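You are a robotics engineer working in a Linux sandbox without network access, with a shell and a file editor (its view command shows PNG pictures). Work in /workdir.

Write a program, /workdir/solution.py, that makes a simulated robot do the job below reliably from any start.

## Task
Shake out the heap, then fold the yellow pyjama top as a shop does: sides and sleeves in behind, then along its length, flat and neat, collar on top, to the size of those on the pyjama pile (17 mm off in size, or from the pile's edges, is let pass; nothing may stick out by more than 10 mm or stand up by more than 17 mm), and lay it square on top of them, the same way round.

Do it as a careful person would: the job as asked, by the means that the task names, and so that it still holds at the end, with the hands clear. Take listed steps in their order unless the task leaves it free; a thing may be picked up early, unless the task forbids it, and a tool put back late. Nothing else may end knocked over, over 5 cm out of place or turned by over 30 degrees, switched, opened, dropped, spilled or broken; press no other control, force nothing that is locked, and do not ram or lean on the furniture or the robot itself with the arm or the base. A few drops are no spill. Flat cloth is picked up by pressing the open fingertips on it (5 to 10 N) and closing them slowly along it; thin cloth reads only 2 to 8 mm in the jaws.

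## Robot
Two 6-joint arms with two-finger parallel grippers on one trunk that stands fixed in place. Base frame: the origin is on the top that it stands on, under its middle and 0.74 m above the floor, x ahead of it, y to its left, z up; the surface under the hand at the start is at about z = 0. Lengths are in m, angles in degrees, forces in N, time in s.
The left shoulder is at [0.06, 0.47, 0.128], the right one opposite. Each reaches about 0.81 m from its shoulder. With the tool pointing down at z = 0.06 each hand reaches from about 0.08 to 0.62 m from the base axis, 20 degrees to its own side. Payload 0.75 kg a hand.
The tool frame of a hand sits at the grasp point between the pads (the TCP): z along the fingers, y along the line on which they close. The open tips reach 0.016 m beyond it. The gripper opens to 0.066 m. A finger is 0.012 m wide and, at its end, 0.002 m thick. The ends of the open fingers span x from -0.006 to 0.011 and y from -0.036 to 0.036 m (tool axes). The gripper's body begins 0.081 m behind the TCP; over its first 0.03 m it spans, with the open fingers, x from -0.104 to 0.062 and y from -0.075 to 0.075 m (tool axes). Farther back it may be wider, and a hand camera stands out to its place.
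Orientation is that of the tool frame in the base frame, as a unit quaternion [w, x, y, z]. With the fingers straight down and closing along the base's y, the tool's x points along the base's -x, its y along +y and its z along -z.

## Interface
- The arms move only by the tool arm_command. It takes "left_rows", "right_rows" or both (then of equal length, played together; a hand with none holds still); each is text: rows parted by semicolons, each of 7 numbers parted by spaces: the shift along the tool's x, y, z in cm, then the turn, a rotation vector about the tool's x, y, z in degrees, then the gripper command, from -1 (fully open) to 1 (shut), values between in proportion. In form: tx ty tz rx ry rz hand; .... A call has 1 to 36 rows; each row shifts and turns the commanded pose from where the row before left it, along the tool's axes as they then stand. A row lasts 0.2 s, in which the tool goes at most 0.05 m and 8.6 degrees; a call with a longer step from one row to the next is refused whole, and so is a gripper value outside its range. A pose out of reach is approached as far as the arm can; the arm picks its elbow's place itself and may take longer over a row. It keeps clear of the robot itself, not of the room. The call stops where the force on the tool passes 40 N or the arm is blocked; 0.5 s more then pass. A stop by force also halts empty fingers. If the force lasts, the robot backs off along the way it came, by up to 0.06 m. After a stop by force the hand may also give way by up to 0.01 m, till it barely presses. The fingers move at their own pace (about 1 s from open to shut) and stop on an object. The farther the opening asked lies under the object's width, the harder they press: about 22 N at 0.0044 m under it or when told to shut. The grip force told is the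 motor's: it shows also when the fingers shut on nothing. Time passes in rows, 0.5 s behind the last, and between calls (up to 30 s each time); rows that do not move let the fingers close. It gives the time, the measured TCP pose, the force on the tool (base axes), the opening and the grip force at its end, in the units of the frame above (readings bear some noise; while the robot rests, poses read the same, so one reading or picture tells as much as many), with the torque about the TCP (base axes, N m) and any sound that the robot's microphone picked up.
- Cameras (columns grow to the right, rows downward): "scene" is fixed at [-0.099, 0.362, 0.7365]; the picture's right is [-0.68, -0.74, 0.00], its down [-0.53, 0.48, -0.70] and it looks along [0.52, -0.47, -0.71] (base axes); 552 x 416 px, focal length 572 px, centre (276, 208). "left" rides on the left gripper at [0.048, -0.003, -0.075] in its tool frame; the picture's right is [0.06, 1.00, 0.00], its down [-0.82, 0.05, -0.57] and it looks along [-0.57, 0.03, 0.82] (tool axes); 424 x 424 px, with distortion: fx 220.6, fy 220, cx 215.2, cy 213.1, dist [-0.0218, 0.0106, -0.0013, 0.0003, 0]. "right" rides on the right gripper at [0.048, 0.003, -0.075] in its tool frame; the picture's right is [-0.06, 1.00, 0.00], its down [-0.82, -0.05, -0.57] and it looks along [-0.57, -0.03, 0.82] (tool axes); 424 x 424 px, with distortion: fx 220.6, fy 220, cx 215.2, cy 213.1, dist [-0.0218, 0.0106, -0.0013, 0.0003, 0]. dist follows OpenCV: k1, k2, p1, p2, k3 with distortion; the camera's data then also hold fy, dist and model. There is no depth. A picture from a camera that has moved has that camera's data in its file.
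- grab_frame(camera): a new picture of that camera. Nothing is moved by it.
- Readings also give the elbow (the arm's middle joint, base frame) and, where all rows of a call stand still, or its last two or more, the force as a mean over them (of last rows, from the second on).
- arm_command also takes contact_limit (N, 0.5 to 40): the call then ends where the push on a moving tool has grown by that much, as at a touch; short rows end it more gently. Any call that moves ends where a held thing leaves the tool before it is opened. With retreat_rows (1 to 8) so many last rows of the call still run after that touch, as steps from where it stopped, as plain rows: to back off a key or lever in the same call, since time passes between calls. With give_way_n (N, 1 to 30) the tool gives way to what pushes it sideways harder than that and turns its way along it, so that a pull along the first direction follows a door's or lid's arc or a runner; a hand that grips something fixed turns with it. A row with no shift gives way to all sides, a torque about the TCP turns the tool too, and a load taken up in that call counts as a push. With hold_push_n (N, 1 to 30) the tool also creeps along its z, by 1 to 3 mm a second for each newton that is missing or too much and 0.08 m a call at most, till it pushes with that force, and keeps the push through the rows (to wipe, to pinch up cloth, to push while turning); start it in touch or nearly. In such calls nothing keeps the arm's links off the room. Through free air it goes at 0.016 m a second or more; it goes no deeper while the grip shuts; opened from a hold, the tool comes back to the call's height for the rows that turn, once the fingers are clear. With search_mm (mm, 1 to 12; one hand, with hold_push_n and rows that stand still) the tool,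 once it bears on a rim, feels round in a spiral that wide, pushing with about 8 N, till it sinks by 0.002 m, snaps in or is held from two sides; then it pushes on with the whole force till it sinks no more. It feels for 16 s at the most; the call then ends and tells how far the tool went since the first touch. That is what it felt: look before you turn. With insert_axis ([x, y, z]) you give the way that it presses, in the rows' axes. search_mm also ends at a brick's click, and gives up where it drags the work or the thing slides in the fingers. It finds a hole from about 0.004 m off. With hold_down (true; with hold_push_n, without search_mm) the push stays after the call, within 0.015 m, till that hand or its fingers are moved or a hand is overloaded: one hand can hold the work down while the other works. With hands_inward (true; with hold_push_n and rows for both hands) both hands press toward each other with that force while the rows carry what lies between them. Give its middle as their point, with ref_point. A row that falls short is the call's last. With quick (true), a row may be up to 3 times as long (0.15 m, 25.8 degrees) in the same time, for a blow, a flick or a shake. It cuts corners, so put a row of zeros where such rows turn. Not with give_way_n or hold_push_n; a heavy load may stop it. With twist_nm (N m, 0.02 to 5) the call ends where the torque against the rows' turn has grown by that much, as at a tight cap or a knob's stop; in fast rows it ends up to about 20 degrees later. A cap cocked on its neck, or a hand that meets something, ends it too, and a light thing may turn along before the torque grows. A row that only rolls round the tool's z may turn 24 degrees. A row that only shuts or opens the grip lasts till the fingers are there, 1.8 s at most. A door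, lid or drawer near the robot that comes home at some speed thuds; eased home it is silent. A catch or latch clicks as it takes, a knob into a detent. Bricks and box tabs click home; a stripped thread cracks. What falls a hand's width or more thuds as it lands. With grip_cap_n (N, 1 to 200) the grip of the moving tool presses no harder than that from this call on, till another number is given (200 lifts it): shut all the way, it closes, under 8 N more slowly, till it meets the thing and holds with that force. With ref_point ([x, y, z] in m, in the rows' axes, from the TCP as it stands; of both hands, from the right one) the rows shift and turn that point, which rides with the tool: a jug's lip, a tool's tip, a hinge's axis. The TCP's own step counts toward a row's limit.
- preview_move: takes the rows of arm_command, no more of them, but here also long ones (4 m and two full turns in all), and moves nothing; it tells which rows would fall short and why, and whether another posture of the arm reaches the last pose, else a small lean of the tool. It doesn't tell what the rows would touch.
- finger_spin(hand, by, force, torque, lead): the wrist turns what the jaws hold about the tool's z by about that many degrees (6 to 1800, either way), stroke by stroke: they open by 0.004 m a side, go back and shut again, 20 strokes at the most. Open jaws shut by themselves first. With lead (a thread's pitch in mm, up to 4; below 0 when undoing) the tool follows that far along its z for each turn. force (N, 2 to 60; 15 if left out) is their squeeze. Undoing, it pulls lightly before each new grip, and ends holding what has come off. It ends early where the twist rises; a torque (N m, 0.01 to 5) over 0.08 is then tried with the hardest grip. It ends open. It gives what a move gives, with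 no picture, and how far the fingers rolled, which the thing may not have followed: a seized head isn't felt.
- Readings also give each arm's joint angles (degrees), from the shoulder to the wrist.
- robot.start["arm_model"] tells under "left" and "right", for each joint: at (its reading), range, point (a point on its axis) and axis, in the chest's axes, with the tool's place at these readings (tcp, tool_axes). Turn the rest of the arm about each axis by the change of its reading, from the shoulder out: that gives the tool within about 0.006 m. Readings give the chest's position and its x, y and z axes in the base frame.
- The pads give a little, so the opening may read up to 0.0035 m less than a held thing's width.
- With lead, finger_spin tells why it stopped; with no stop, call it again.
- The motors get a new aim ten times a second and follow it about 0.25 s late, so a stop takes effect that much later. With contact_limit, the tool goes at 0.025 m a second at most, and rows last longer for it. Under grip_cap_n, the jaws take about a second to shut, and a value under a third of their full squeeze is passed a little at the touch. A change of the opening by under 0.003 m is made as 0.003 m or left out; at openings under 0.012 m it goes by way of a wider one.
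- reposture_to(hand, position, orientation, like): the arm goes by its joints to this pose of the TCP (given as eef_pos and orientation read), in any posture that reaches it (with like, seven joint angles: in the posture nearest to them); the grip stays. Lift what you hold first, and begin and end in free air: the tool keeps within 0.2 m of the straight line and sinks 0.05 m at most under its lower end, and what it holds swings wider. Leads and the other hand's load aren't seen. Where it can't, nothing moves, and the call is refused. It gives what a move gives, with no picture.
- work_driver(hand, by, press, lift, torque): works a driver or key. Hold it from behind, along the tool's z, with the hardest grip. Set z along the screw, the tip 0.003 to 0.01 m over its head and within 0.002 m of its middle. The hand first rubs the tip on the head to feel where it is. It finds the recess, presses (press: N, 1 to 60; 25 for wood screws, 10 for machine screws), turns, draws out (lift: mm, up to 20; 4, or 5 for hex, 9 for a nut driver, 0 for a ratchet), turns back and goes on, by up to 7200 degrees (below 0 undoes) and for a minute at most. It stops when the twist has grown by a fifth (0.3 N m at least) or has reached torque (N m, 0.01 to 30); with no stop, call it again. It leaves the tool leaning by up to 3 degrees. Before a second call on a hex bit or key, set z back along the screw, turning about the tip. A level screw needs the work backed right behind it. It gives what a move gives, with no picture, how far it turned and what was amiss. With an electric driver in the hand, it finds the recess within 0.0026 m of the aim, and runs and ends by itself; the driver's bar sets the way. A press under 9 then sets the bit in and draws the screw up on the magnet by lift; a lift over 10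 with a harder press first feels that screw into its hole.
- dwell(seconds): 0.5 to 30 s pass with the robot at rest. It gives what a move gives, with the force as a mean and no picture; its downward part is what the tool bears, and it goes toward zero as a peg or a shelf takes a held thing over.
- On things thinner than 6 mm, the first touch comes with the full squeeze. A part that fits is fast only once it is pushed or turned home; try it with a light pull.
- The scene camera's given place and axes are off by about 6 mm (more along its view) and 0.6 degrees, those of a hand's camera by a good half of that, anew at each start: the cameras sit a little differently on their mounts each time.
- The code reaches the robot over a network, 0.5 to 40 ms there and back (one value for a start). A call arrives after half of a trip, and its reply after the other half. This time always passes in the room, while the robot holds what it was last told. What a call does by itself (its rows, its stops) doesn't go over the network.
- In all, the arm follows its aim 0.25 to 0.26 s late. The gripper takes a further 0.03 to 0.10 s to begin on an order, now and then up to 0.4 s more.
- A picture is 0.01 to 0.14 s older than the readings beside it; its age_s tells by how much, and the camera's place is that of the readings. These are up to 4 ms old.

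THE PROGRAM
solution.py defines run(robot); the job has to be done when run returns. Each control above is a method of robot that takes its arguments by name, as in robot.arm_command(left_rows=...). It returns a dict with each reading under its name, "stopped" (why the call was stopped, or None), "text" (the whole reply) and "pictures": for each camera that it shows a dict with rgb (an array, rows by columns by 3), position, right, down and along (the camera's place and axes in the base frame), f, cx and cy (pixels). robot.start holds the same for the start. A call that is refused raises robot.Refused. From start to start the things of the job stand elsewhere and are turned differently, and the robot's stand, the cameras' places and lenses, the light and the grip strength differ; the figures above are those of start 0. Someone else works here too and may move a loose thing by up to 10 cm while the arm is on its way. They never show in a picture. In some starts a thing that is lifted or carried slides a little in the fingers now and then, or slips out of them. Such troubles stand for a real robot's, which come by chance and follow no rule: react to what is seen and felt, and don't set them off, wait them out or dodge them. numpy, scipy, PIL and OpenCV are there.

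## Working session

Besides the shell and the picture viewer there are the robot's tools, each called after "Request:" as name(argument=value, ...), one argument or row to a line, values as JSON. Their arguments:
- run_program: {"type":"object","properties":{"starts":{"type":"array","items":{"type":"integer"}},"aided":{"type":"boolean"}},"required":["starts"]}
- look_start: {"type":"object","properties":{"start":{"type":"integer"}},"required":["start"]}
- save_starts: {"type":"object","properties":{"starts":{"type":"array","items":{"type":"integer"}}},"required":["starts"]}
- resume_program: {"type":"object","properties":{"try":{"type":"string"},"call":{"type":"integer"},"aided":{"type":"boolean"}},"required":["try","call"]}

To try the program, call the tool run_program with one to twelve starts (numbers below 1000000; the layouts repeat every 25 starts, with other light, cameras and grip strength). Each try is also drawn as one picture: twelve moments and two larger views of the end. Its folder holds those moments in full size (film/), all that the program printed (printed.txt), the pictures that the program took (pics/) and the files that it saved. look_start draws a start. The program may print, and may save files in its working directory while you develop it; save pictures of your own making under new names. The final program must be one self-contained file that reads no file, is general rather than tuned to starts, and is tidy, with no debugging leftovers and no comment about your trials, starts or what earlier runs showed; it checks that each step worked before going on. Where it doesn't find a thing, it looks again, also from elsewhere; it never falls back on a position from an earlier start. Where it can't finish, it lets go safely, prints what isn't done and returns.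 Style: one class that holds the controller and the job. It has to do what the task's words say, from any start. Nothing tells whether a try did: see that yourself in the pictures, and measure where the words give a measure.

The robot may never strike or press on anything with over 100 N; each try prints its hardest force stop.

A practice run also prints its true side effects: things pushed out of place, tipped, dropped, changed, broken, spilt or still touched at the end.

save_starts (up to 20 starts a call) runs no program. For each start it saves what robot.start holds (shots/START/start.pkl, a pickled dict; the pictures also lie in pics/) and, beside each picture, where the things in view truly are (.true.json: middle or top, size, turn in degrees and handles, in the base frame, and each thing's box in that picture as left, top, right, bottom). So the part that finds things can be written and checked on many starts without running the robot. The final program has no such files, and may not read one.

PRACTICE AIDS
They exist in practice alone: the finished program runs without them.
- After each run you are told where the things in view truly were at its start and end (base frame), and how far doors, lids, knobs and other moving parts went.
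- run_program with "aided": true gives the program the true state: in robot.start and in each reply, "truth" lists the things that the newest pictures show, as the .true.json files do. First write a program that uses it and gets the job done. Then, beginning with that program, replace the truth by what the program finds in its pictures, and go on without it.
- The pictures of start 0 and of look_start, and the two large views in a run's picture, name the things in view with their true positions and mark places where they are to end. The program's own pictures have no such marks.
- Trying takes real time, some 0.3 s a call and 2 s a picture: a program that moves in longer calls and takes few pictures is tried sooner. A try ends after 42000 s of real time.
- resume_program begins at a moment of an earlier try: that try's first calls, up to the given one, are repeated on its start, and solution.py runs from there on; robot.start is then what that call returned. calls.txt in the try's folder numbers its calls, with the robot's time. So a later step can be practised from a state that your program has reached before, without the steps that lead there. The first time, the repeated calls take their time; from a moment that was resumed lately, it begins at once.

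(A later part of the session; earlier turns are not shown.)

Request:
run_program(
  starts=[0,1,2,3,4,5,6,7,8,9,11,20],
  aided=true,
)

```text
start 0: the program ran to its end; ended at 323 s after 215 calls; force stops 0; side effects: none; picture: runs/014_start0/film.png
truly, at the start (base frame, m): yellow pyjama top middle [0.288, 0.057, 0.032], its own corners (two of the hem, then the upper outer ends) [[0.209, 0.053, 0.001], [0.281, 0.062, 0.001], [0.337, -0.041, 0.001], [0.233, 0.134, 0.001]], the middle of its top edge [0.372, 0.035, 0.005], 20% lying open; folded pyjama top middle [0.374, -0.37, 0.031], turned -88.0 degrees; folded pyjama top middle [0.384, -0.365, 0.01], turned -91.0 degrees
truly, at the end (base frame, m): yellow pyjama top middle [0.32, 0.002, 0.008], its own corners (two of the hem, then the upper outer ends) [[0.508, 0.1, 0.011], [0.532, -0.014, 0.019], [0.218, 0.043, 0.014], [0.254, -0.042, 0.024]], the middle of its top edge [0.139, -0.077, 0.002], 53% lying open; folded pyjama top middle [0.375, -0.371, 0.031], turned -88.0 degrees; folded pyjama top middle [0.385, -0.366, 0.01], turned -90.0 degrees
failed the cloth lies where the hands cannot pinch it
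0 real 1957

start 1: the program ran to its end; ended at 305 s after 215 calls; force stops 0; side effects: none; picture: runs/014_start1/film.png
truly, at the start (base frame, m): yellow pyjama top middle [0.288, 0.057, 0.032], its own corners (two of the hem, then the upper outer ends) [[0.209, 0.053, 0.001], [0.281, 0.062, 0.001], [0.337, -0.041, 0.001], [0.233, 0.134, 0.001]], the middle of its top edge [0.372, 0.035, 0.005], 20% lying open; folded pyjama top middle [0.317, -0.428, 0.031], turned -75.0 degrees; folded pyjama top middle [0.326, -0.415, 0.01], turned -77.0 degrees
truly, at the end (base frame, m): yellow pyjama top middle [0.334, 0.013, 0.008], its own corners (two of the hem, then the upper outer ends) [[0.524, 0.102, 0.013], [0.545, -0.04, 0.012], [0.217, 0.016, 0.01], [0.289, -0.042, 0.021]], the middle of its top edge [0.147, -0.017, 0.002], 55% lying open; folded pyjama top middle [0.317, -0.428, 0.031], turned -75.0 degrees; folded pyjama top middle [0.326, -0.415, 0.01], turned -77.0 degrees
failed the cloth lies where the hands cannot pinch it
1 real 1610

start 2: the program ran to its end; ended at 312 s after 211 calls; force stops 0; side effects: none; picture: runs/014_start2/film.png
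truly, at the start (base frame, m): yellow pyjama top middle [0.282, 0.039, 0.032], its own corners (two of the hem, then the upper outer ends) [[0.361, 0.044, 0.001], [0.289, 0.035, 0.001], [0.233, 0.137, 0.001], [0.337, -0.038, 0.001]], the middle of its top edge [0.198, 0.061, 0.005], 20% lying open; folded pyjama top middle [0.385, -0.43, 0.031], turned -69.0 degrees; folded pyjama top middle [0.393, -0.422, 0.01], turned -71.0 degrees
truly, at the end (base frame, m): yellow pyjama top middle [0.264, 0.11, 0.014], its own corners (two of the hem, then the upper outer ends) [[0.188, 0.177, 0.017], [0.176, 0.081, 0.014], [0.289, 0.132, 0.009], [0.225, 0.102, 0.025]], the middle of its top edge [0.148, 0.13, 0.002], 29% lying open
failed the left hand cannot look at [0.18 0.15 0.  ]
2 real 1837

start 3: the program ran to its end; ended at 325 s after 224 calls; force stops 1, the hardest at 61 N; side effects: none; picture: runs/014_start3/film.png
truly, at the start (base frame, m): yellow pyjama top middle [0.288, 0.057, 0.032], its own corners (two of the hem, then the upper outer ends) [[0.209, 0.053, 0.001], [0.281, 0.062, 0.001], [0.337, -0.041, 0.001], [0.233, 0.134, 0.001]], the middle of its top edge [0.372, 0.035, 0.005], 20% lying open; folded pyjama top middle [0.266, -0.358, 0.031], turned -59.0 degrees; folded pyjama top middle [0.271, -0.353, 0.01], turned -61.0 degrees
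truly, at the end (base frame, m): yellow pyjama top middle [0.33, 0.019, 0.008], its own corners (two of the hem, then the upper outer ends) [[0.522, 0.099, 0.01], [0.532, 0.015, 0.018], [0.221, 0.031, 0.022], [0.311, 0.011, 0.023]], the middle of its top edge [0.14, -0.023, 0.003], 57% lying open; folded pyjama top middle [0.277, -0.369, 0.031], turned -59.0 degrees; folded pyjama top middle [0.271, -0.385, 0.01], turned -66.0 degrees
failed the cloth lies where the hands cannot pinch it
3 real 1763

start 4: the program ran to its end; ended at 532 s after 343 calls; force stops 0; side effects: pj pile was pushed out of place; pj top is still touched; picture: runs/014_start4/film.png
truly, at the start (base frame, m): yellow pyjama top middle [0.288, 0.057, 0.032], its own corners (two of the hem, then the upper outer ends) [[0.209, 0.053, 0.001], [0.281, 0.062, 0.001], [0.337, -0.041, 0.001], [0.233, 0.134, 0.001]], the middle of its top edge [0.372, 0.035, 0.005], 20% lying open; folded pyjama top middle [0.457, -0.412, 0.031], turned -117.0 degrees; folded pyjama top middle [0.466, -0.408, 0.01], turned -119.0 degrees
truly, at the end (base frame, m): yellow pyjama top middle [0.233, -0.056, 0.173], its own corners (two of the hem, then the upper outer ends) [[0.172, 0.078, 0.124], [0.229, -0.163, 0.122], [0.245, -0.112, 0.09], [0.188, 0.084, 0.088]], the middle of its top edge [0.223, -0.074, 0.037], 14% lying open; folded pyjama top middle [0.467, -0.24, 0.031], turned -65.0 degrees; folded pyjama top middle [0.475, -0.237, 0.01], turned -66.0 degrees
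failed the left hand cannot reach [ 0.55 -0.11  0.31]
4 real 2953

start 5: the program ran to its end; ended at 289 s after 201 calls; force stops 0; side effects: none; picture: runs/014_start5/film.png
truly, at the start (base frame, m): yellow pyjama top middle [0.282, 0.039, 0.032], its own corners (two of the hem, then the upper outer ends) [[0.361, 0.043, 0.001], [0.289, 0.034, 0.001], [0.233, 0.137, 0.001], [0.337, -0.038, 0.001]], the middle of its top edge [0.198, 0.061, 0.005], 20% lying open; folded pyjama top middle [0.359, -0.411, 0.031], turned -77.0 degrees; folded pyjama top middle [0.369, -0.399, 0.01], turned -80.0 degrees
truly, at the end (base frame, m): yellow pyjama top middle [0.333, -0.026, 0.009], its own corners (two of the hem, then the upper outer ends) [[0.513, 0.091, 0.018], [0.529, -0.003, 0.015], [0.207, -0.068, 0.019], [0.29, -0.024, 0.011]], the middle of its top edge [0.155, -0.106, 0.003], 59% lying open; folded pyjama top middle [0.359, -0.411, 0.031], turned -77.0 degrees; folded pyjama top middle [0.369, -0.399, 0.01], turned -80.0 degrees
failed the cloth lies where the hands cannot pinch it
5 real 1640

start 6: the program ran to its end; ended at 317 s after 218 calls; force stops 0; side effects: none; picture: runs/014_start6/film.png
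truly, at the start (base frame, m): yellow pyjama top middle [0.288, 0.057, 0.032], its own corners (two of the hem, then the upper outer ends) [[0.209, 0.053, 0.001], [0.281, 0.062, 0.001], [0.337, -0.041, 0.001], [0.233, 0.134, 0.001]], the middle of its top edge [0.372, 0.035, 0.005], 20% lying open; folded pyjama top middle [0.373, -0.425, 0.031], turned -90.0 degrees; folded pyjama top middle [0.383, -0.422, 0.01], turned -92.0 degrees
truly, at the end (base frame, m): yellow pyjama top middle [0.329, -0.079, 0.008], its own corners (two of the hem, then the upper outer ends) [[0.488, 0.071, 0.004], [0.518, -0.031, 0.017], [0.203, -0.118, 0.021], [0.312, -0.127, 0.02]], the middle of its top edge [0.151, -0.143, 0.002], 53% lying open; folded pyjama top middle [0.373, -0.425, 0.031], turned -90.0 degrees; folded pyjama top middle [0.383, -0.422, 0.01], turned -92.0 degrees
failed the cloth lies where the hands cannot pinch it
6 real 1640

start 7: the program ran to its end; ended at 371 s after 267 calls; force stops 0; side effects: pj pile was pushed out of place; pj top is still touched; picture: runs/014_start7/film.png
truly, at the start (base frame, m): yellow pyjama top middle [0.288, 0.057, 0.032], its own corners (two of the hem, then the upper outer ends) [[0.209, 0.053, 0.001], [0.281, 0.062, 0.001], [0.337, -0.041, 0.001], [0.233, 0.134, 0.001]], the middle of its top edge [0.372, 0.035, 0.005], 20% lying open; folded pyjama top middle [0.347, -0.354, 0.031], turned -61.0 degrees; folded pyjama top middle [0.353, -0.349, 0.01], turned -64.0 degrees
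truly, at the end (base frame, m): yellow pyjama top middle [0.467, -0.241, 0.208], its own corners (two of the hem, then the upper outer ends) [[0.416, -0.146, 0.161], [0.472, -0.343, 0.156], [0.485, -0.293, 0.104], [0.428, -0.221, 0.177]], the middle of its top edge [0.456, -0.244, 0.076], 11% lying open; folded pyjama top middle [0.321, -0.28, 0.031], turned -69.0 degrees; folded pyjama top middle [0.328, -0.277, 0.01], turned -70.0 degrees
failed the left hand cannot reach [ 0.17 -0.25  0.07]
7 real 2289

start 8: the program ran to its end; ended at 294 s after 201 calls; force stops 0; side effects: none; picture: runs/014_start8/film.png
truly, at the start (base frame, m): yellow pyjama top middle [0.282, 0.039, 0.032], its own corners (two of the hem, then the upper outer ends) [[0.361, 0.043, 0.001], [0.289, 0.034, 0.001], [0.233, 0.137, 0.001], [0.337, -0.038, 0.001]], the middle of its top edge [0.198, 0.061, 0.005], 20% lying open; folded pyjama top middle [0.44, -0.411, 0.031], turned -89.0 degrees; folded pyjama top middle [0.45, -0.408, 0.01], turned -92.0 degrees
truly, at the end (base frame, m): yellow pyjama top middle [0.343, -0.001, 0.008], its own corners (two of the hem, then the upper outer ends) [[0.532, 0.097, 0.02], [0.541, -0.004, 0.012], [0.231, 0.007, 0.009], [0.337, -0.024, 0.009]], the middle of its top edge [0.152, -0.034, 0.002], 57% lying open; folded pyjama top middle [0.44, -0.411, 0.031], turned -89.0 degrees; folded pyjama top middle [0.45, -0.408, 0.01], turned -92.0 degrees
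failed the cloth lies where the hands cannot pinch it
8 real 1732

start 9: the program ran to its end; ended at 293 s after 203 calls; force stops 0; side effects: none; picture: runs/014_start9/film.png
truly, at the start (base frame, m): yellow pyjama top middle [0.282, 0.039, 0.032], its own corners (two of the hem, then the upper outer ends) [[0.361, 0.043, 0.001], [0.289, 0.034, 0.001], [0.233, 0.137, 0.001], [0.337, -0.038, 0.001]], the middle of its top edge [0.198, 0.061, 0.005], 20% lying open; folded pyjama top middle [0.285, -0.353, 0.031], turned -92.0 degrees; folded pyjama top middle [0.295, -0.352, 0.01], turned -95.0 degrees
truly, at the end (base frame, m): yellow pyjama top middle [0.334, -0.037, 0.009], its own corners (two of the hem, then the upper outer ends) [[0.515, 0.068, 0.017], [0.52, -0.041, 0.007], [0.235, -0.061, 0.009], [0.32, -0.074, 0.006]], the middle of its top edge [0.146, -0.084, 0.003], 56% lying open; folded pyjama top middle [0.285, -0.357, 0.031], turned -91.0 degrees; folded pyjama top middle [0.295, -0.355, 0.01], turned -94.0 degrees
failed the cloth lies where the hands cannot pinch it
9 real 1709

start 11: the program ran to its end; ended at 292 s after 201 calls; force stops 0; side effects: none; picture: runs/014_start11/film.png
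truly, at the start (base frame, m): yellow pyjama top middle [0.282, 0.039, 0.032], its own corners (two of the hem, then the upper outer ends) [[0.361, 0.044, 0.001], [0.289, 0.035, 0.001], [0.233, 0.137, 0.001], [0.337, -0.038, 0.001]], the middle of its top edge [0.198, 0.061, 0.005], 20% lying open; folded pyjama top middle [0.462, -0.45, 0.031], turned -87.0 degrees; folded pyjama top middle [0.473, -0.445, 0.01], turned -90.0 degrees
truly, at the end (base frame, m): yellow pyjama top middle [0.338, -0.028, 0.009], its own corners (two of the hem, then the upper outer ends) [[0.525, 0.065, 0.017], [0.537, -0.011, 0.028], [0.228, -0.053, 0.017], [0.325, -0.043, 0.017]], the middle of its top edge [0.152, -0.078, 0.002], 57% lying open; folded pyjama top middle [0.462, -0.45, 0.031], turned -87.0 degrees; folded pyjama top middle [0.473, -0.445, 0.01], turned -90.0 degrees
failed the cloth lies where the hands cannot pinch it
11 real 1568

start 20: the program ran to its end; ended at 297 s after 201 calls; force stops 0; side effects: none; picture: runs/014_start20/film.png
truly, at the start (base frame, m): yellow pyjama top middle [0.282, 0.039, 0.032], its own corners (two of the hem, then the upper outer ends) [[0.361, 0.043, 0.001], [0.289, 0.034, 0.001], [0.233, 0.137, 0.001], [0.337, -0.038, 0.001]], the middle of its top edge [0.198, 0.061, 0.005], 20% lying open; folded pyjama top middle [0.455, -0.344, 0.031], turned -118.0 degrees; folded pyjama top middle [0.464, -0.34, 0.01], turned -121.0 degrees
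truly, at the end (base frame, m): yellow pyjama top middle [0.35, -0.041, 0.01], its own corners (two of the hem, then the upper outer ends) [[0.513, 0.057, 0.006], [0.542, -0.089, 0.02], [0.24, -0.082, 0.006], [0.335, -0.079, 0.019]], the middle of its top edge [0.163, -0.077, 0.002], 54% lying open; folded pyjama top middle [0.455, -0.344, 0.031], turned -118.0 degrees; folded pyjama top middle [0.464, -0.34, 0.01], turned -121.0 degrees
failed the cloth lies where the hands cannot pinch it
20 real 1644
```

```bash
cd /workdir; cat dev/mv.py dev/gv.py; ls runs/014_start0/*.pkl runs/014_start2/*.pkl runs/014_start4/*.pkl | xargs -n1 basename | tr '\n' ' '; python3 dev/mv.py 014 lay,stroked 0,1,3,4,6,7 8
```

```text
"""mv.py run tags [starts] [cols] [up]: mosaics of surveys"""
exec(open('/workdir/dev/tl.py').read())
def load_keep(f):
    d=vw.load(f)
    for p in d['pics']: place(p,d['errors'])
    return d
def mos(f,box=(0.04,0.64,-0.28,0.36),up=1.4,h=0.004,mark=True):
    d=load_keep(f); im=mosaic([p for p in d['pics'] if p['camera']!='scene'],h,up,box,power=5); t=d['truth']
    im=vw.grid(im,*box,CELL/up,0.1)
    if t and mark:
        for p,c in zip(t['own_corners']+[t['neck']],[(255,0,0),(255,0,255),(0,0,255),(0,255,255),(0,255,0)]): cv2.circle(im,px(p,box,up),3,c,1)
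    cv2.putText(im,f.split('/')[-2].split('start')[1]+' '+os.path.basename(f)[:-4]+(' z%.3f'%t['top_z'] if t else ''),(40,14),0,0.5,(255,255,255),1)
    return im
def files(run,tags,starts=None):
    ds=sorted(glob.glob(f'/workdir/runs/{run}_start*'),key=lambda d:int(d.split('start')[1]))
    return [f for d in ds if not starts or d.split('start')[1] in starts for f in sorted(glob.glob(d+'/k*.pkl')) if os.path.basename(f)[5:-4] in tags]
if __name__=='__main__':
    a=sys.argv; starts=a[3].split(',') if len(a)>3 and a[3]!='all' else None
    box=eval(a[6]) if len(a)>6 else (0.04,0.64,-0.28,0.36)
    vw.sheet([mos(f,box,up=float(a[5]) if len(a)>5 else 1.4) for f in files(a[1],a[2].split(','),starts)],int(a[4]) if len(a)>4 else 4,'/workdir/pics/v.png')
"""gv.py run tags starts cams cols scale: raw pictures"""
exec(open('/workdir/dev/mv.py').read().split("if __name__")[0])
a=sys.argv; ims=[]
for f in files(a[1],a[2].split(','),None if a[3]=='all' else a[3].split(',')):
    for p in vw.load(f)['pics']:
        if p['camera'][0] in a[4]:
            im=p['rgb']; im=np.clip(im*min(1.8,200/np.percentile(im,97)),0,255).astype('u1')
            if p['down'][2]>0.3 or (p['camera']!='scene' and p['down'][2]>-0.3): im=im[::-1,::-1]
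            im=cv2.resize(im,None,fx=float(a[6]),fy=float(a[6]),interpolation=cv2.INTER_AREA)
            cv2.putText(im,f.split('/')[-2].split('start')[1]+' '+os.path.basename(f)[1:-4]+' '+p['camera'][0],(3,14),0,0.45,(255,255,255),1); ims.append(im)
vw.sheet(ims,int(a[5]),'/workdir/pics/v.png')
k001_pile.pkl k002_heap.pkl k003_lay1.pkl k004_lay.pkl k005_stroked.pkl k006_lay.pkl k007_stroked.pkl k008_sides.pkl k009_strip.pkl k001_pile.pkl k002_heap.pkl k003_lay1.pkl k004_across.pkl k005_lay.pkl k006_stroked.pkl k007_sides.pkl k008_strip.pkl k001_pile.pkl k002_heap.pkl k003_lay1.pkl k004_lay.pkl k005_stroked.pkl k006_across.pkl k007_lay.pkl k008_stroked.pkl k009_across.pkl k010_lay.pkl k011_stroked.pkl k012_sides.pkl k013_strip.pkl k014_pack.pkl k015_g_pushed.pkl k016_pile.pkl k017_g_pack_up.pkl 
```

View /workdir/pics/v.png

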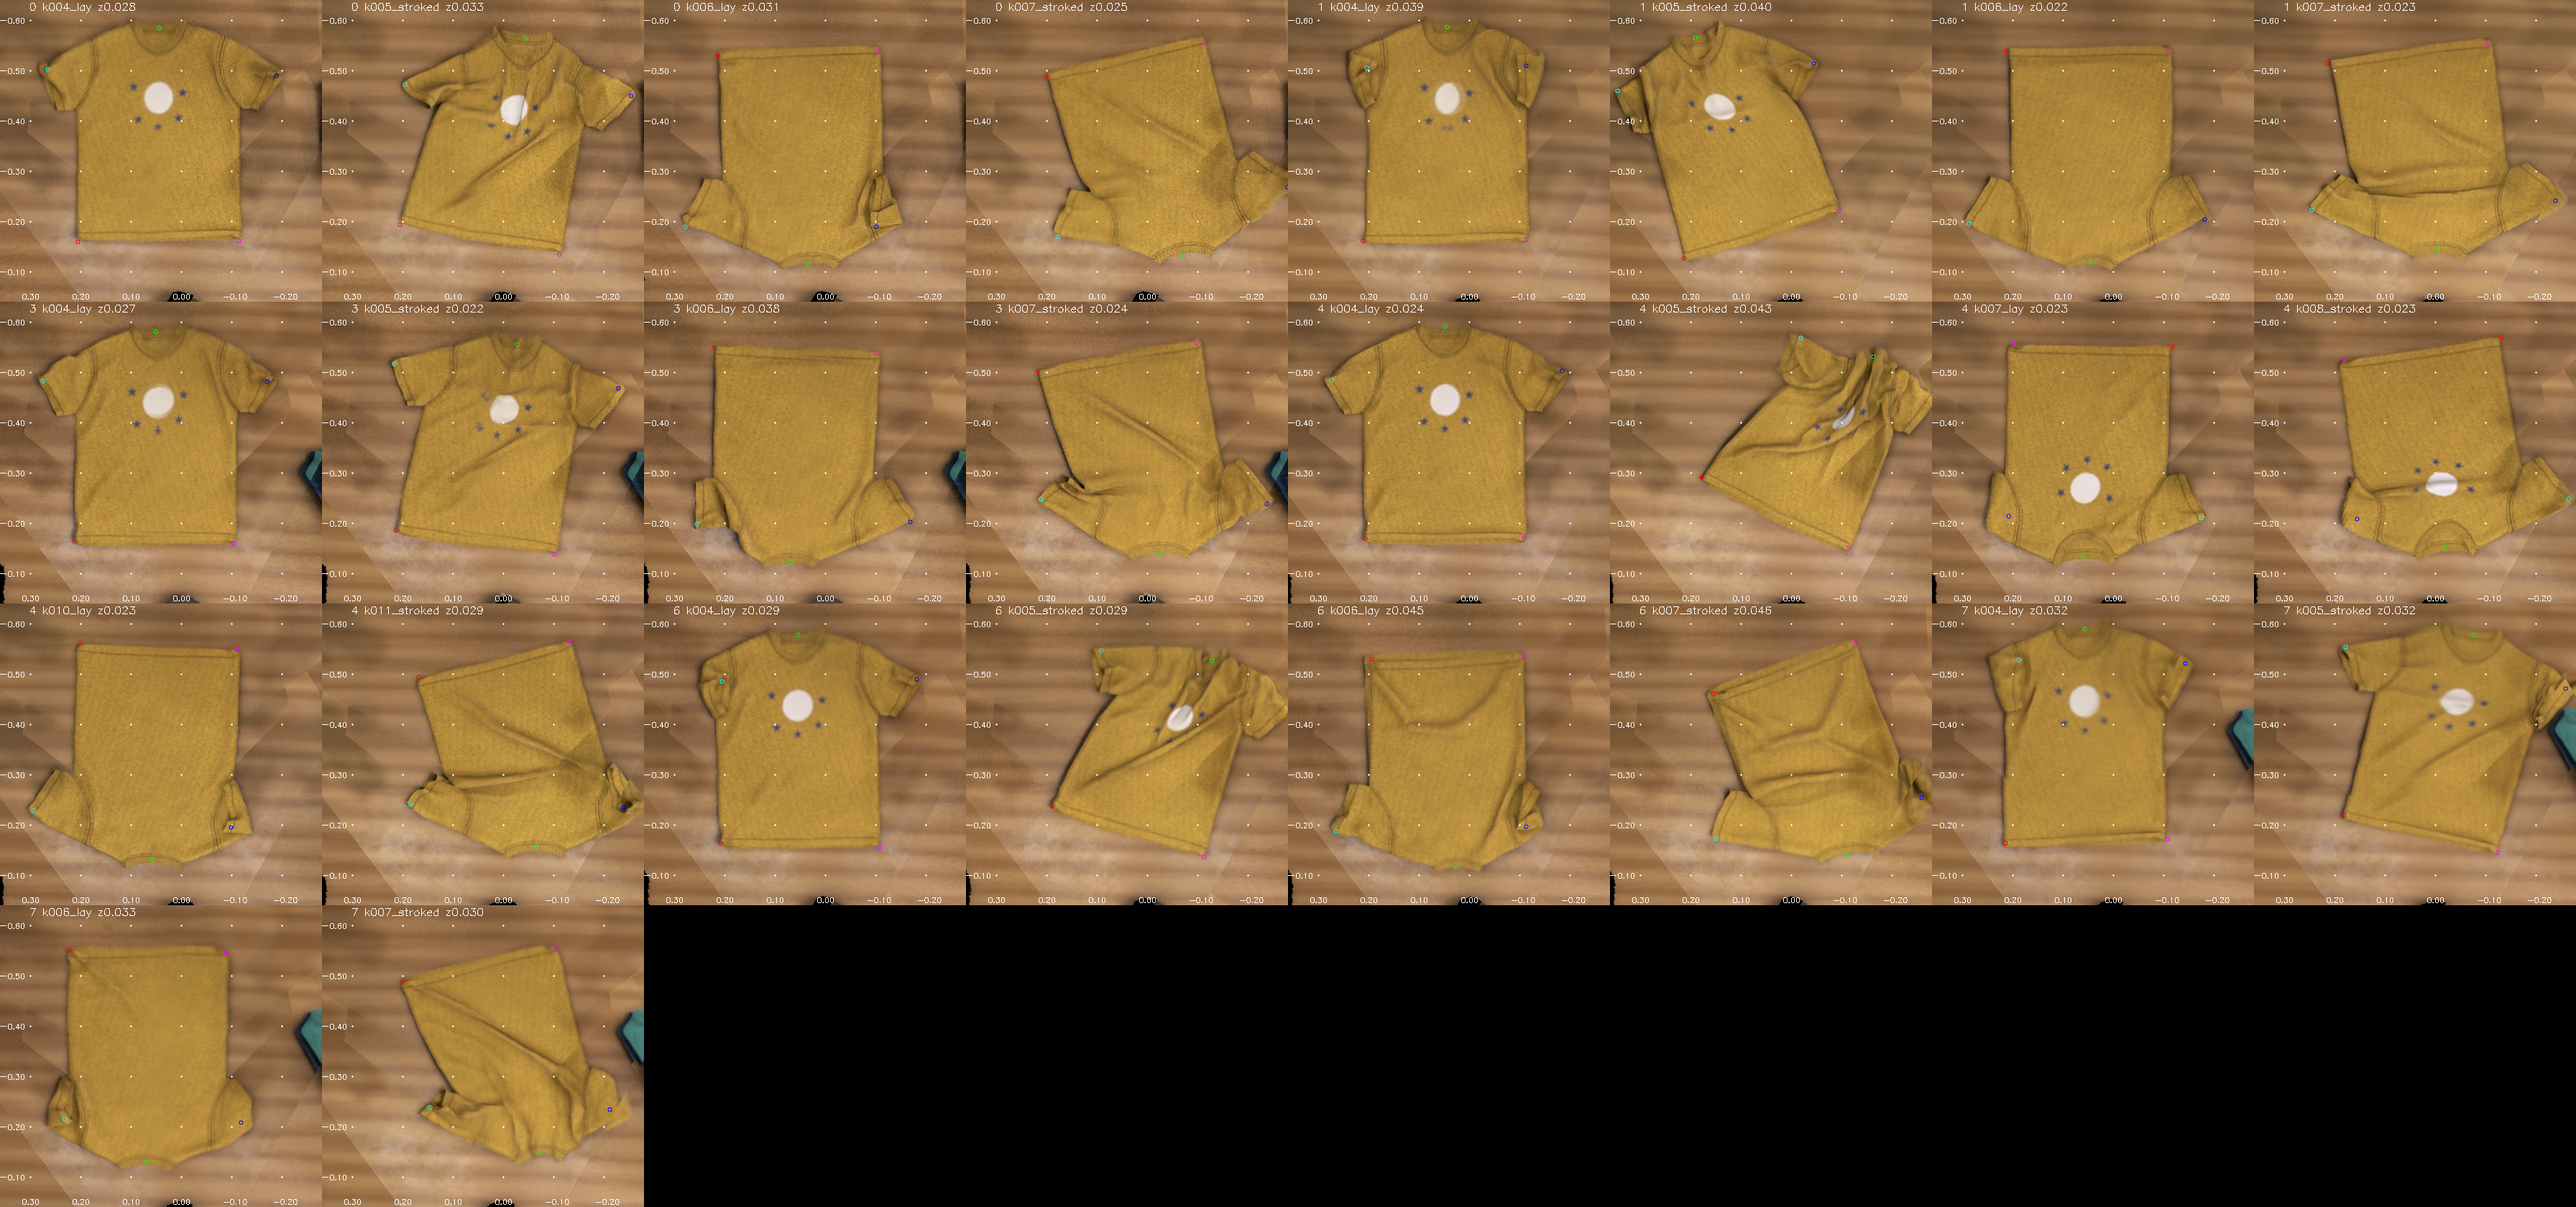

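```bash
cd /workdir; python3 dev/mv.py 014 lay1,across,lay 2,5,8,9,11,20 6 1.1
```

```text
(no output)
```

View /workdir/pics/v.png

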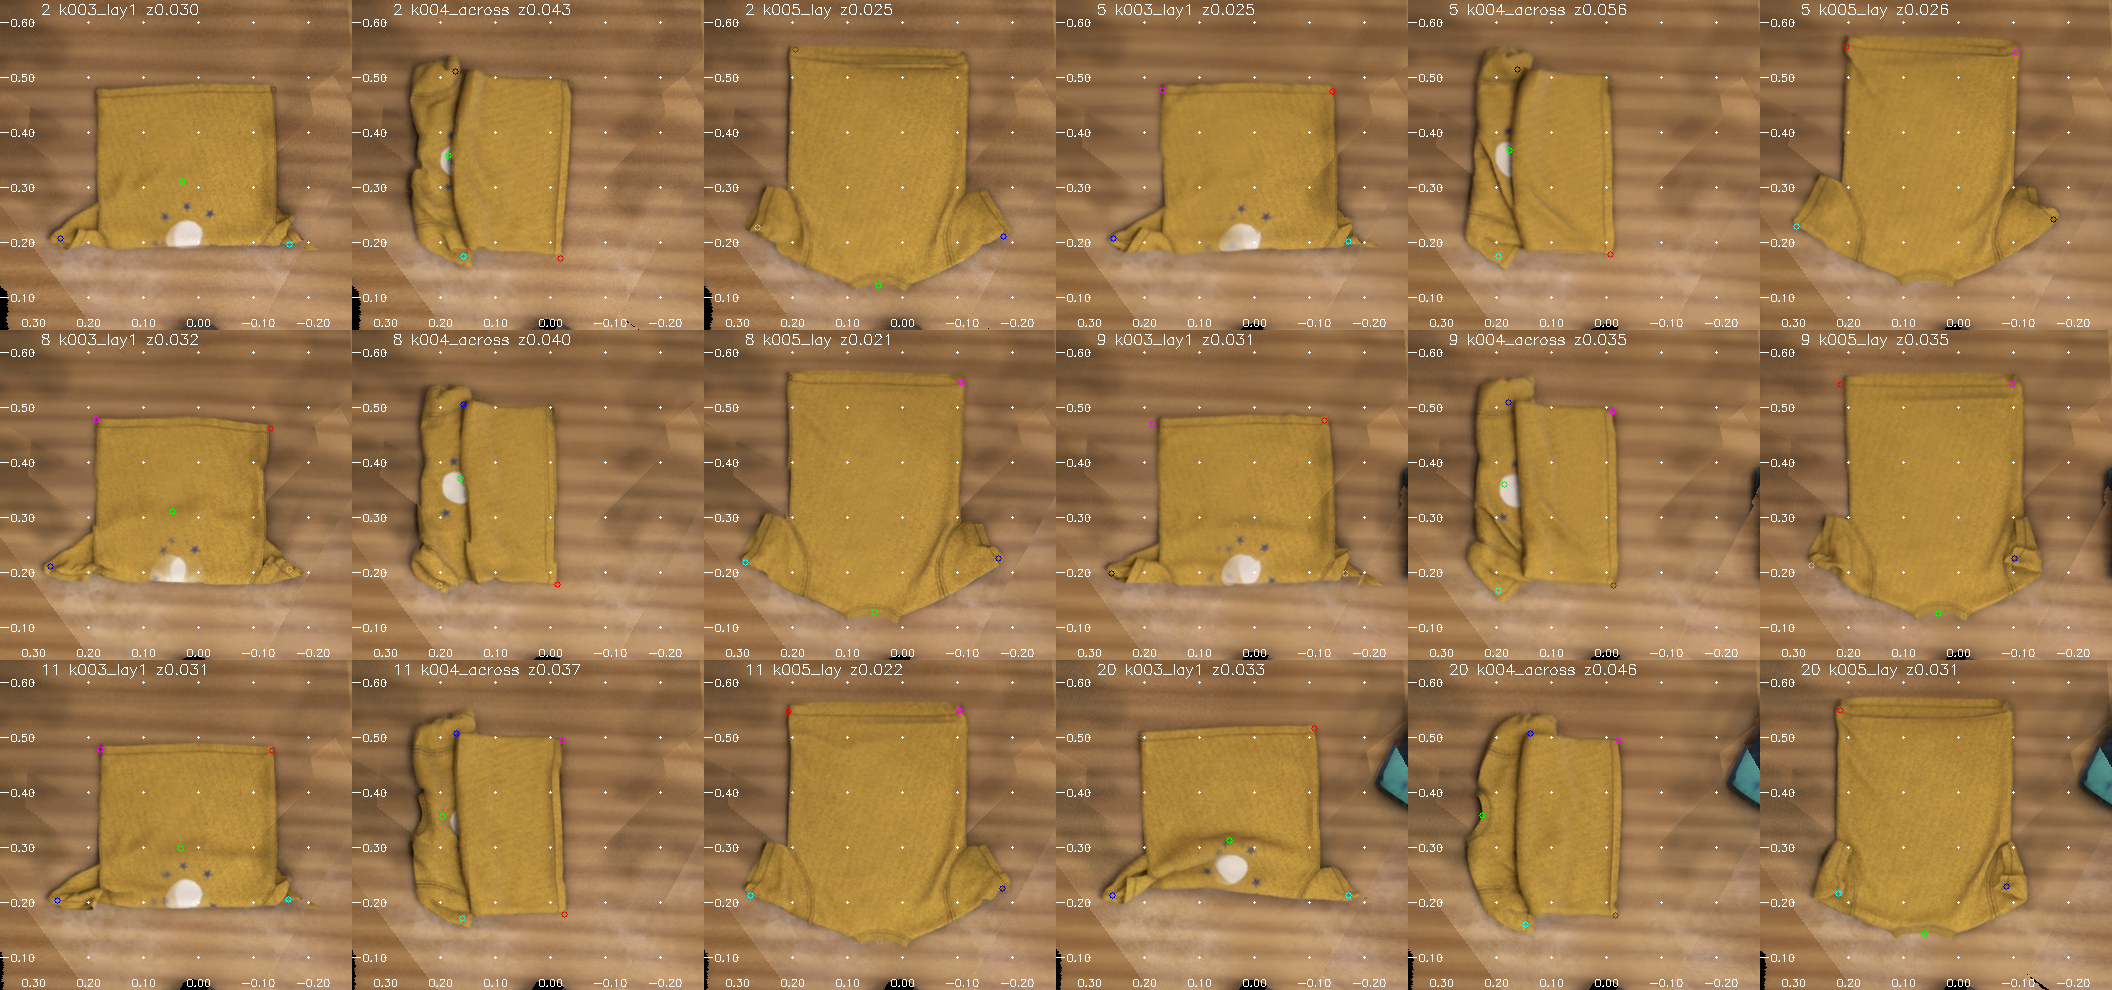

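```bash
cd /workdir; python3 dev/gv.py 014 g_pushed,g_pack_up,g_pack_over 4,7 slr 6 0.7; for s in 4 7; do grep -E "PINCH pack|expected|pile \{|pack \{" runs/014_start$s/log.txt | cut -c1-230; done; tail -22 runs/014_start7/log.txt | cut -c1-200 | head -12
```

```text
[66.2 92 #64] KEEP 1 pile {'centre': [0.288, 0.057, 0.032], 'corners': [[0.187, 0.108, 0.004], [0.336, -0.06, 0.008], [0.386, 0.013, 0.002], [0.217, 0.157, 0.004]], 'top_z': 0.111, 'own_corners': [[0.209, 0.053, 0.001], [0.281, 0.
[66.2 93 #64] pile {'middle': array([ 0.4536, -0.4086,  0.    ]), 'heading': -25.81541332059311, 'width': 0.18839377382756287, 'fit': 0.9784278, 'length': 0.22934829989203642}
[495.1 2764 #314] KEEP 14 pack {'centre': [0.274, -0.048, 0.014], 'corners': [[0.138, -0.009, 0.002], [0.176, -0.168, 0.007], [0.375, -0.13, 0.021], [0.316, 0.081, 0.026]], 'top_z': 0.043, 'own_corners': [[0.175, 0.0, 0.022], [0.2
[495.1 2765 #314] pack {'middle': array([ 0.3602, -0.0199,  0.    ]), 'heading': -164.39360016179285, 'width': 0.21313048863198422, 'fit': 0.91907513, 'length': 0.24058488235222064}
[507.9 2778 #322] expected (0.19499999999999998, 50, 0) [ 0.4562 -0.2198  0.    ] 24.18458667940689
[515.0 2785 #330] KEEP 16 pile {'centre': [0.274, -0.048, 0.014], 'corners': [[0.138, -0.009, 0.002], [0.176, -0.168, 0.007], [0.375, -0.13, 0.021], [0.316, 0.081, 0.026]], 'top_z': 0.043, 'own_corners': [[0.175, 0.0, 0.022], [0.2
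[515.0 2785 #330] pile {'middle': array([ 0.4598, -0.2374,  0.    ]), 'heading': 26.09420440786883, 'width': 0.18770550333562822, 'fit': 0.98200345, 'length': 0.2276204870448496}
[524.9 2845 #335] PINCH pack left (0.03, 0.05, 1, 3, 7) 0 0.0043
[529.4 2924 #337] PINCH pack right (0.03, 0.05, 1, 3, 7) 0 0.0043
[65.8 93 #64] KEEP 1 pile {'centre': [0.288, 0.057, 0.032], 'corners': [[0.187, 0.108, 0.004], [0.336, -0.06, 0.008], [0.386, 0.013, 0.002], [0.217, 0.157, 0.004]], 'top_z': 0.111, 'own_corners': [[0.209, 0.053, 0.001], [0.281, 0.
[65.8 93 #64] pile {'middle': array([ 0.3486, -0.3523,  0.    ]), 'heading': 29.392371693087142, 'width': 0.18983865244861461, 'fit': 0.9696794, 'length': 0.22952020392845823}
[332.3 2061 #237] KEEP 10 pack {'centre': [0.246, -0.022, 0.014], 'corners': [[0.17, 0.078, 0.016], [0.118, -0.115, 0.009], [0.331, -0.12, 0.02], [0.327, 0.106, 0.02]], 'top_z': 0.044, 'own_corners': [[0.169, 0.068, 0.012], [0.176
[332.3 2061 #237] pack {'middle': array([ 0.3537, -0.0087,  0.    ]), 'heading': -174.68394811240995, 'width': 0.20314914211222385, 'fit': 0.83570164, 'length': 0.2565851101236411}
[344.0 2075 #245] expected (0.105, -10, 0) [ 0.3053 -0.2568  0.    ] 19.392371693087142
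[350.9 2082 #253] KEEP 12 pile {'centre': [0.246, -0.022, 0.014], 'corners': [[0.17, 0.078, 0.016], [0.118, -0.115, 0.009], [0.331, -0.12, 0.02], [0.327, 0.106, 0.02]], 'top_z': 0.044, 'own_corners': [[0.169, 0.068, 0.012], [0.176
[350.9 2082 #253] pile {'middle': array([ 0.3213, -0.2774,  0.    ]), 'heading': 21.18757114504683, 'width': 0.18925897733530028, 'fit': 0.9771011, 'length': 0.2292418629881716}
[360.8 2141 #257] PINCH pack left (0.045, 0.06, 1, 5, 7) 0 0.0044
[365.6 2223 #259] PINCH pack right (0.045, 0.06, 1, 5, 7) 0 0.004
  File "solution.py", line 1022, in work
    self.lay_on_pile(pack, pile)
    ~~~~~~~~~~~~~~~~^^^^^^^^^^^^
  File "solution.py", line 1002, in lay_on_pile
    self.move(self.pair(spot(pile, fold + hang - 0.02, 0, top + hang - 0.02), span, axes, heading, pace=0.03),
    ~~~~~~~~~^^^^^^^^^^^^^^^^^^^^^^^^^^^^^^^^^^^^^^^^^^^^^^^^^^^^^^^^^^^^^^^^^^^^^^^^^^^^^^^^^^^^^^^^^^^^^^^^^
              self.pair(spot(pile, fold + 0.025, 0, top + 0.04), span, rolled, heading, pace=0.03),
              ^^^^^^^^^^^^^^^^^^^^^^^^^^^^^^^^^^^^^^^^^^^^^^^^^^^^^^^^^^^^^^^^^^^^^^^^^^^^^^^^^^^^^
              self.pair(spot(pile, fold, 0, top + 0.014), span, rolled, heading, rows=3))
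              ^^^^^^^^^^^^^^^^^^^^^^^^^^^^^^^^^^^^^^^^^^^^^^^^^^^^^^^^^^^^^^^^^^^^^^^^^^^
  File "solution.py", line 657, in move
    return self.send(self.route(legs), **options)
```

View /workdir/pics/v.png

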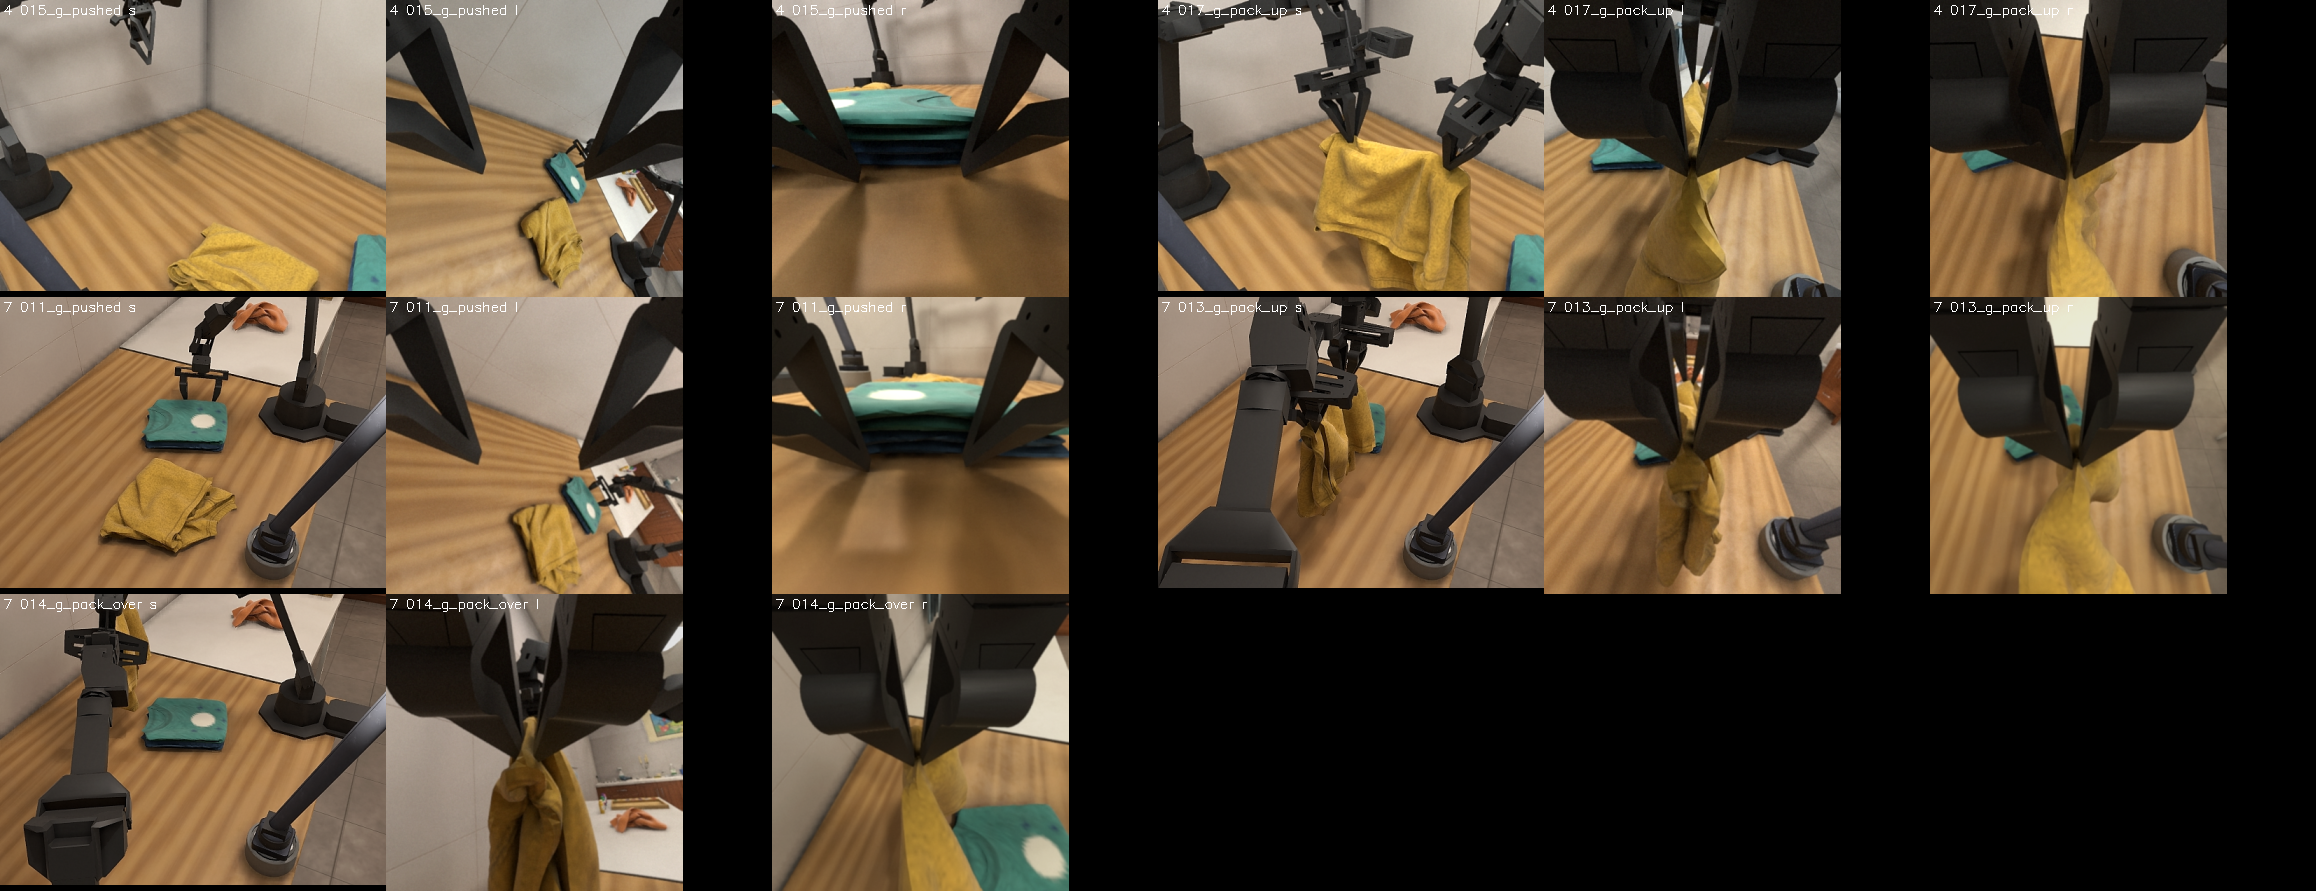

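```bash
cd /workdir; python3 - <<'E'
import re,glob
for d in sorted(glob.glob('runs/014_start*'),key=lambda d:int(d.split('start')[1])):
    L=open(d+'/log.txt').read().split('\n'); tag=None; out=[]
    for l in L:
        m=re.search(r'KEEP \d+ (\w+)',l)
        if m: tag=m.group(1)
        if '] top {' in l and tag in('lay',):
            t=eval(l[l.index('{'):].replace('array','list'))
            out.append('%s(%.3f %.3f) L%.3f W%.3f fit%.2f A%.4f'%('U' if t['face_up'] else 'D',*t['sleeves'],t['length'],t['width'],t['fit'],t['area']))
    print(d[-7:],*out)
E
grep -B3 -A6 "hold_push_n': 2" runs/014_start2/log.txt | cut -c1-220 | head -8; grep -B2 "stroked" runs/014_start0/log.txt | head -0; grep -A12 "KEEP 4 lay" runs/014_start0/log.txt | cut -c1-200 | tail -10
```

```text
_start0 U(0.235 0.247) L0.443 W0.327 fit1.00 A0.1519 D(0.195 0.241) L0.440 W0.322 fit1.00 A0.1424
_start1 U(0.193 0.195) L0.449 W0.324 fit0.99 A0.1438 D(0.233 0.251) L0.442 W0.323 fit1.00 A0.1492
_start2 D(0.242 0.234) L0.441 W0.325 fit0.99 A0.1477
_start3 U(0.231 0.245) L0.439 W0.321 fit1.00 A0.1476 D(0.243 0.195) L0.437 W0.325 fit1.00 A0.1418
_start4 U(0.237 0.245) L0.442 W0.322 fit1.00 A0.1491 U(0.236 0.200) L0.441 W0.324 fit1.00 A0.1444 D(0.196 0.247) L0.443 W0.325 fit1.00 A0.1462
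_start5 D(0.237 0.241) L0.451 W0.313 fit1.00 A0.1481
_start6 U(0.194 0.245) L0.440 W0.321 fit0.99 A0.1446 D(0.186 0.231) L0.438 W0.315 fit1.00 A0.1390
_start7 U(0.184 0.218) L0.446 W0.322 fit0.98 A0.1422 D(0.209 0.197) L0.445 W0.319 fit0.99 A0.1427
_start8 D(0.237 0.237) L0.452 W0.317 fit0.99 A0.1493
_start9 D(0.192 0.230) L0.448 W0.322 fit0.98 A0.1446
start11 D(0.240 0.240) L0.444 W0.324 fit0.99 A0.1489
start20 D(0.189 0.197) L0.437 W0.320 fit0.99 A0.1383
[205.3 1224 #137]    14  l [0.224 0.165 0.12 ] e[  2.   1. -10.] F[2.4, -3.9, 0.7] g0.0451 
[207.7 1225 #138]    9  r [ 0.218 -0.066  0.116] e[  1.   1. -13.] F[2.0, 4.4, 1.0] g0.0451 
[209.2 1229 #139]    5  l [0.222 0.163 0.004] e[-1.  0.  0.] F[1.1, -1.8, 2.3] g0.0451 r [ 0.218 -0.068  0.003] e[ 0. -1. -1.] F[1.7, 1.0, 2.0] g0.0451 
[211.3 1260 #140]    8 {'hold_push_n': 2} l [0.264 0.299 0.002] e[-1. -3. -2.] F[2.3, -4.3, 4.0] g0.0451 r [ 0.253 -0.207  0.   ] e[-2.  1. -4.] F[1.7, 4.4, 0.8] g0.0451 
[212.5 1267 #141]    3  l [0.263 0.306 0.117] e[ -1.   3. -13.] F[-0.2, -0.6, -2.5] g0.0451 r [ 0.253 -0.209  0.119] e[ -2.  -1. -10.] F[-0.9, 0.0, -2.2] g0.0451 
[216.5 1269 #142]    17  l [0.23  0.219 0.355] e[ 2.  1. -4.] F[-1.2, 2.4, -4.3] g0.066 r [ 0.231 -0.118  0.358] e[ 2. -0. -1.] F[-3.0, -5.3, -5.4] g0.066 
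[217.3 1270 #143]   settle left [ 2.  1. -4.] [ 1.  1. -4.] None
[218.0 1271 #144]   settle right [ 2. -0. -0.] [ 2.  1. -3.] None
[153.3 755 #117]    5  l [0.496 0.164 0.007] e[-0.  2. -2.] F[1.1, -0.1, 4.3] g0.0451 r [ 0.497 -0.069  0.007] e[-1. -1. -2.] F[0.9, 1.4, 9.1] g0.0447 
[155.7 797 #118]    8  l [0.452 0.29  0.007] e[ -2. -11.  -2.] F[5.5, -8.9, 8.9] g0.0451 r [ 0.456 -0.198  0.006] e[-3. 10. -3.] F[4.6, 9.7, 8.9] g0.0447 
[156.8 814 #119]    3  l [0.451 0.302 0.109] e[ -3.   0. -20.] F[-1.1, -0.4, -2.2] g0.0451 r [ 0.457 -0.209  0.105] e[ -2.  -1. -24.] F[0.1, -0.9, -2.9] g0.0447 
[161.6 819 #120]    21  l [0.233 0.214 0.347] e[  5.  -4. -12.] F[0.7, 0.4, -1.2] g0.066 r [ 0.234 -0.11   0.34 ] e[  6.   8. -19.] F[0.7, -0.3, -1.8] g0.0658 
[162.3 819 #121]   settle right [  6.   8. -19.] [  5.   8. -18.] None
[163.7 821 #124]    4  l [0.328 0.214 0.36 ] e[-2.  2. -1.] F[0.0, 1.2, 0.7] g0.066 r [ 0.334 -0.107  0.343] e[  5.   6. -17.] F[5.3, 4.0, 5.1] g0.0658 
[165.1 823 #127]    3  l [0.43  0.213 0.355] e[-1. -1. -5.] F[-5.9, 2.1, -5.6] g0.066 r [ 0.409 -0.131  0.348] e[-0.  1. -6.] F[-5.7, -4.2, -4.9] g0.0658 
[165.1 824 #129] KEEP 5 stroked {'centre': [0.372, -0.008, 0.005], 'corners': [[0.135, -0.112, 0.007], [0.45, -0.255, 0.008], [0.473, 0.195, 0.01], [0.195, 0.205, 0.01]], 'top_z': 0.033, 'own_corners'
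[165.1 824 #129] top {'middle': array([0.1622, 0.0408, 0.    ]), 'heading': -10.163908239514058, 'width': 0.31418280281073313, 'fit': 0.88308835, 'length': 0.43210752930654295, 'face_up': True, 'sleev
[168.2 826 #130]    10  l [0.194 0.179 0.122] e[ 1.  1. -8.] F[2.1, -2.8, 0.6] g0.04 
```

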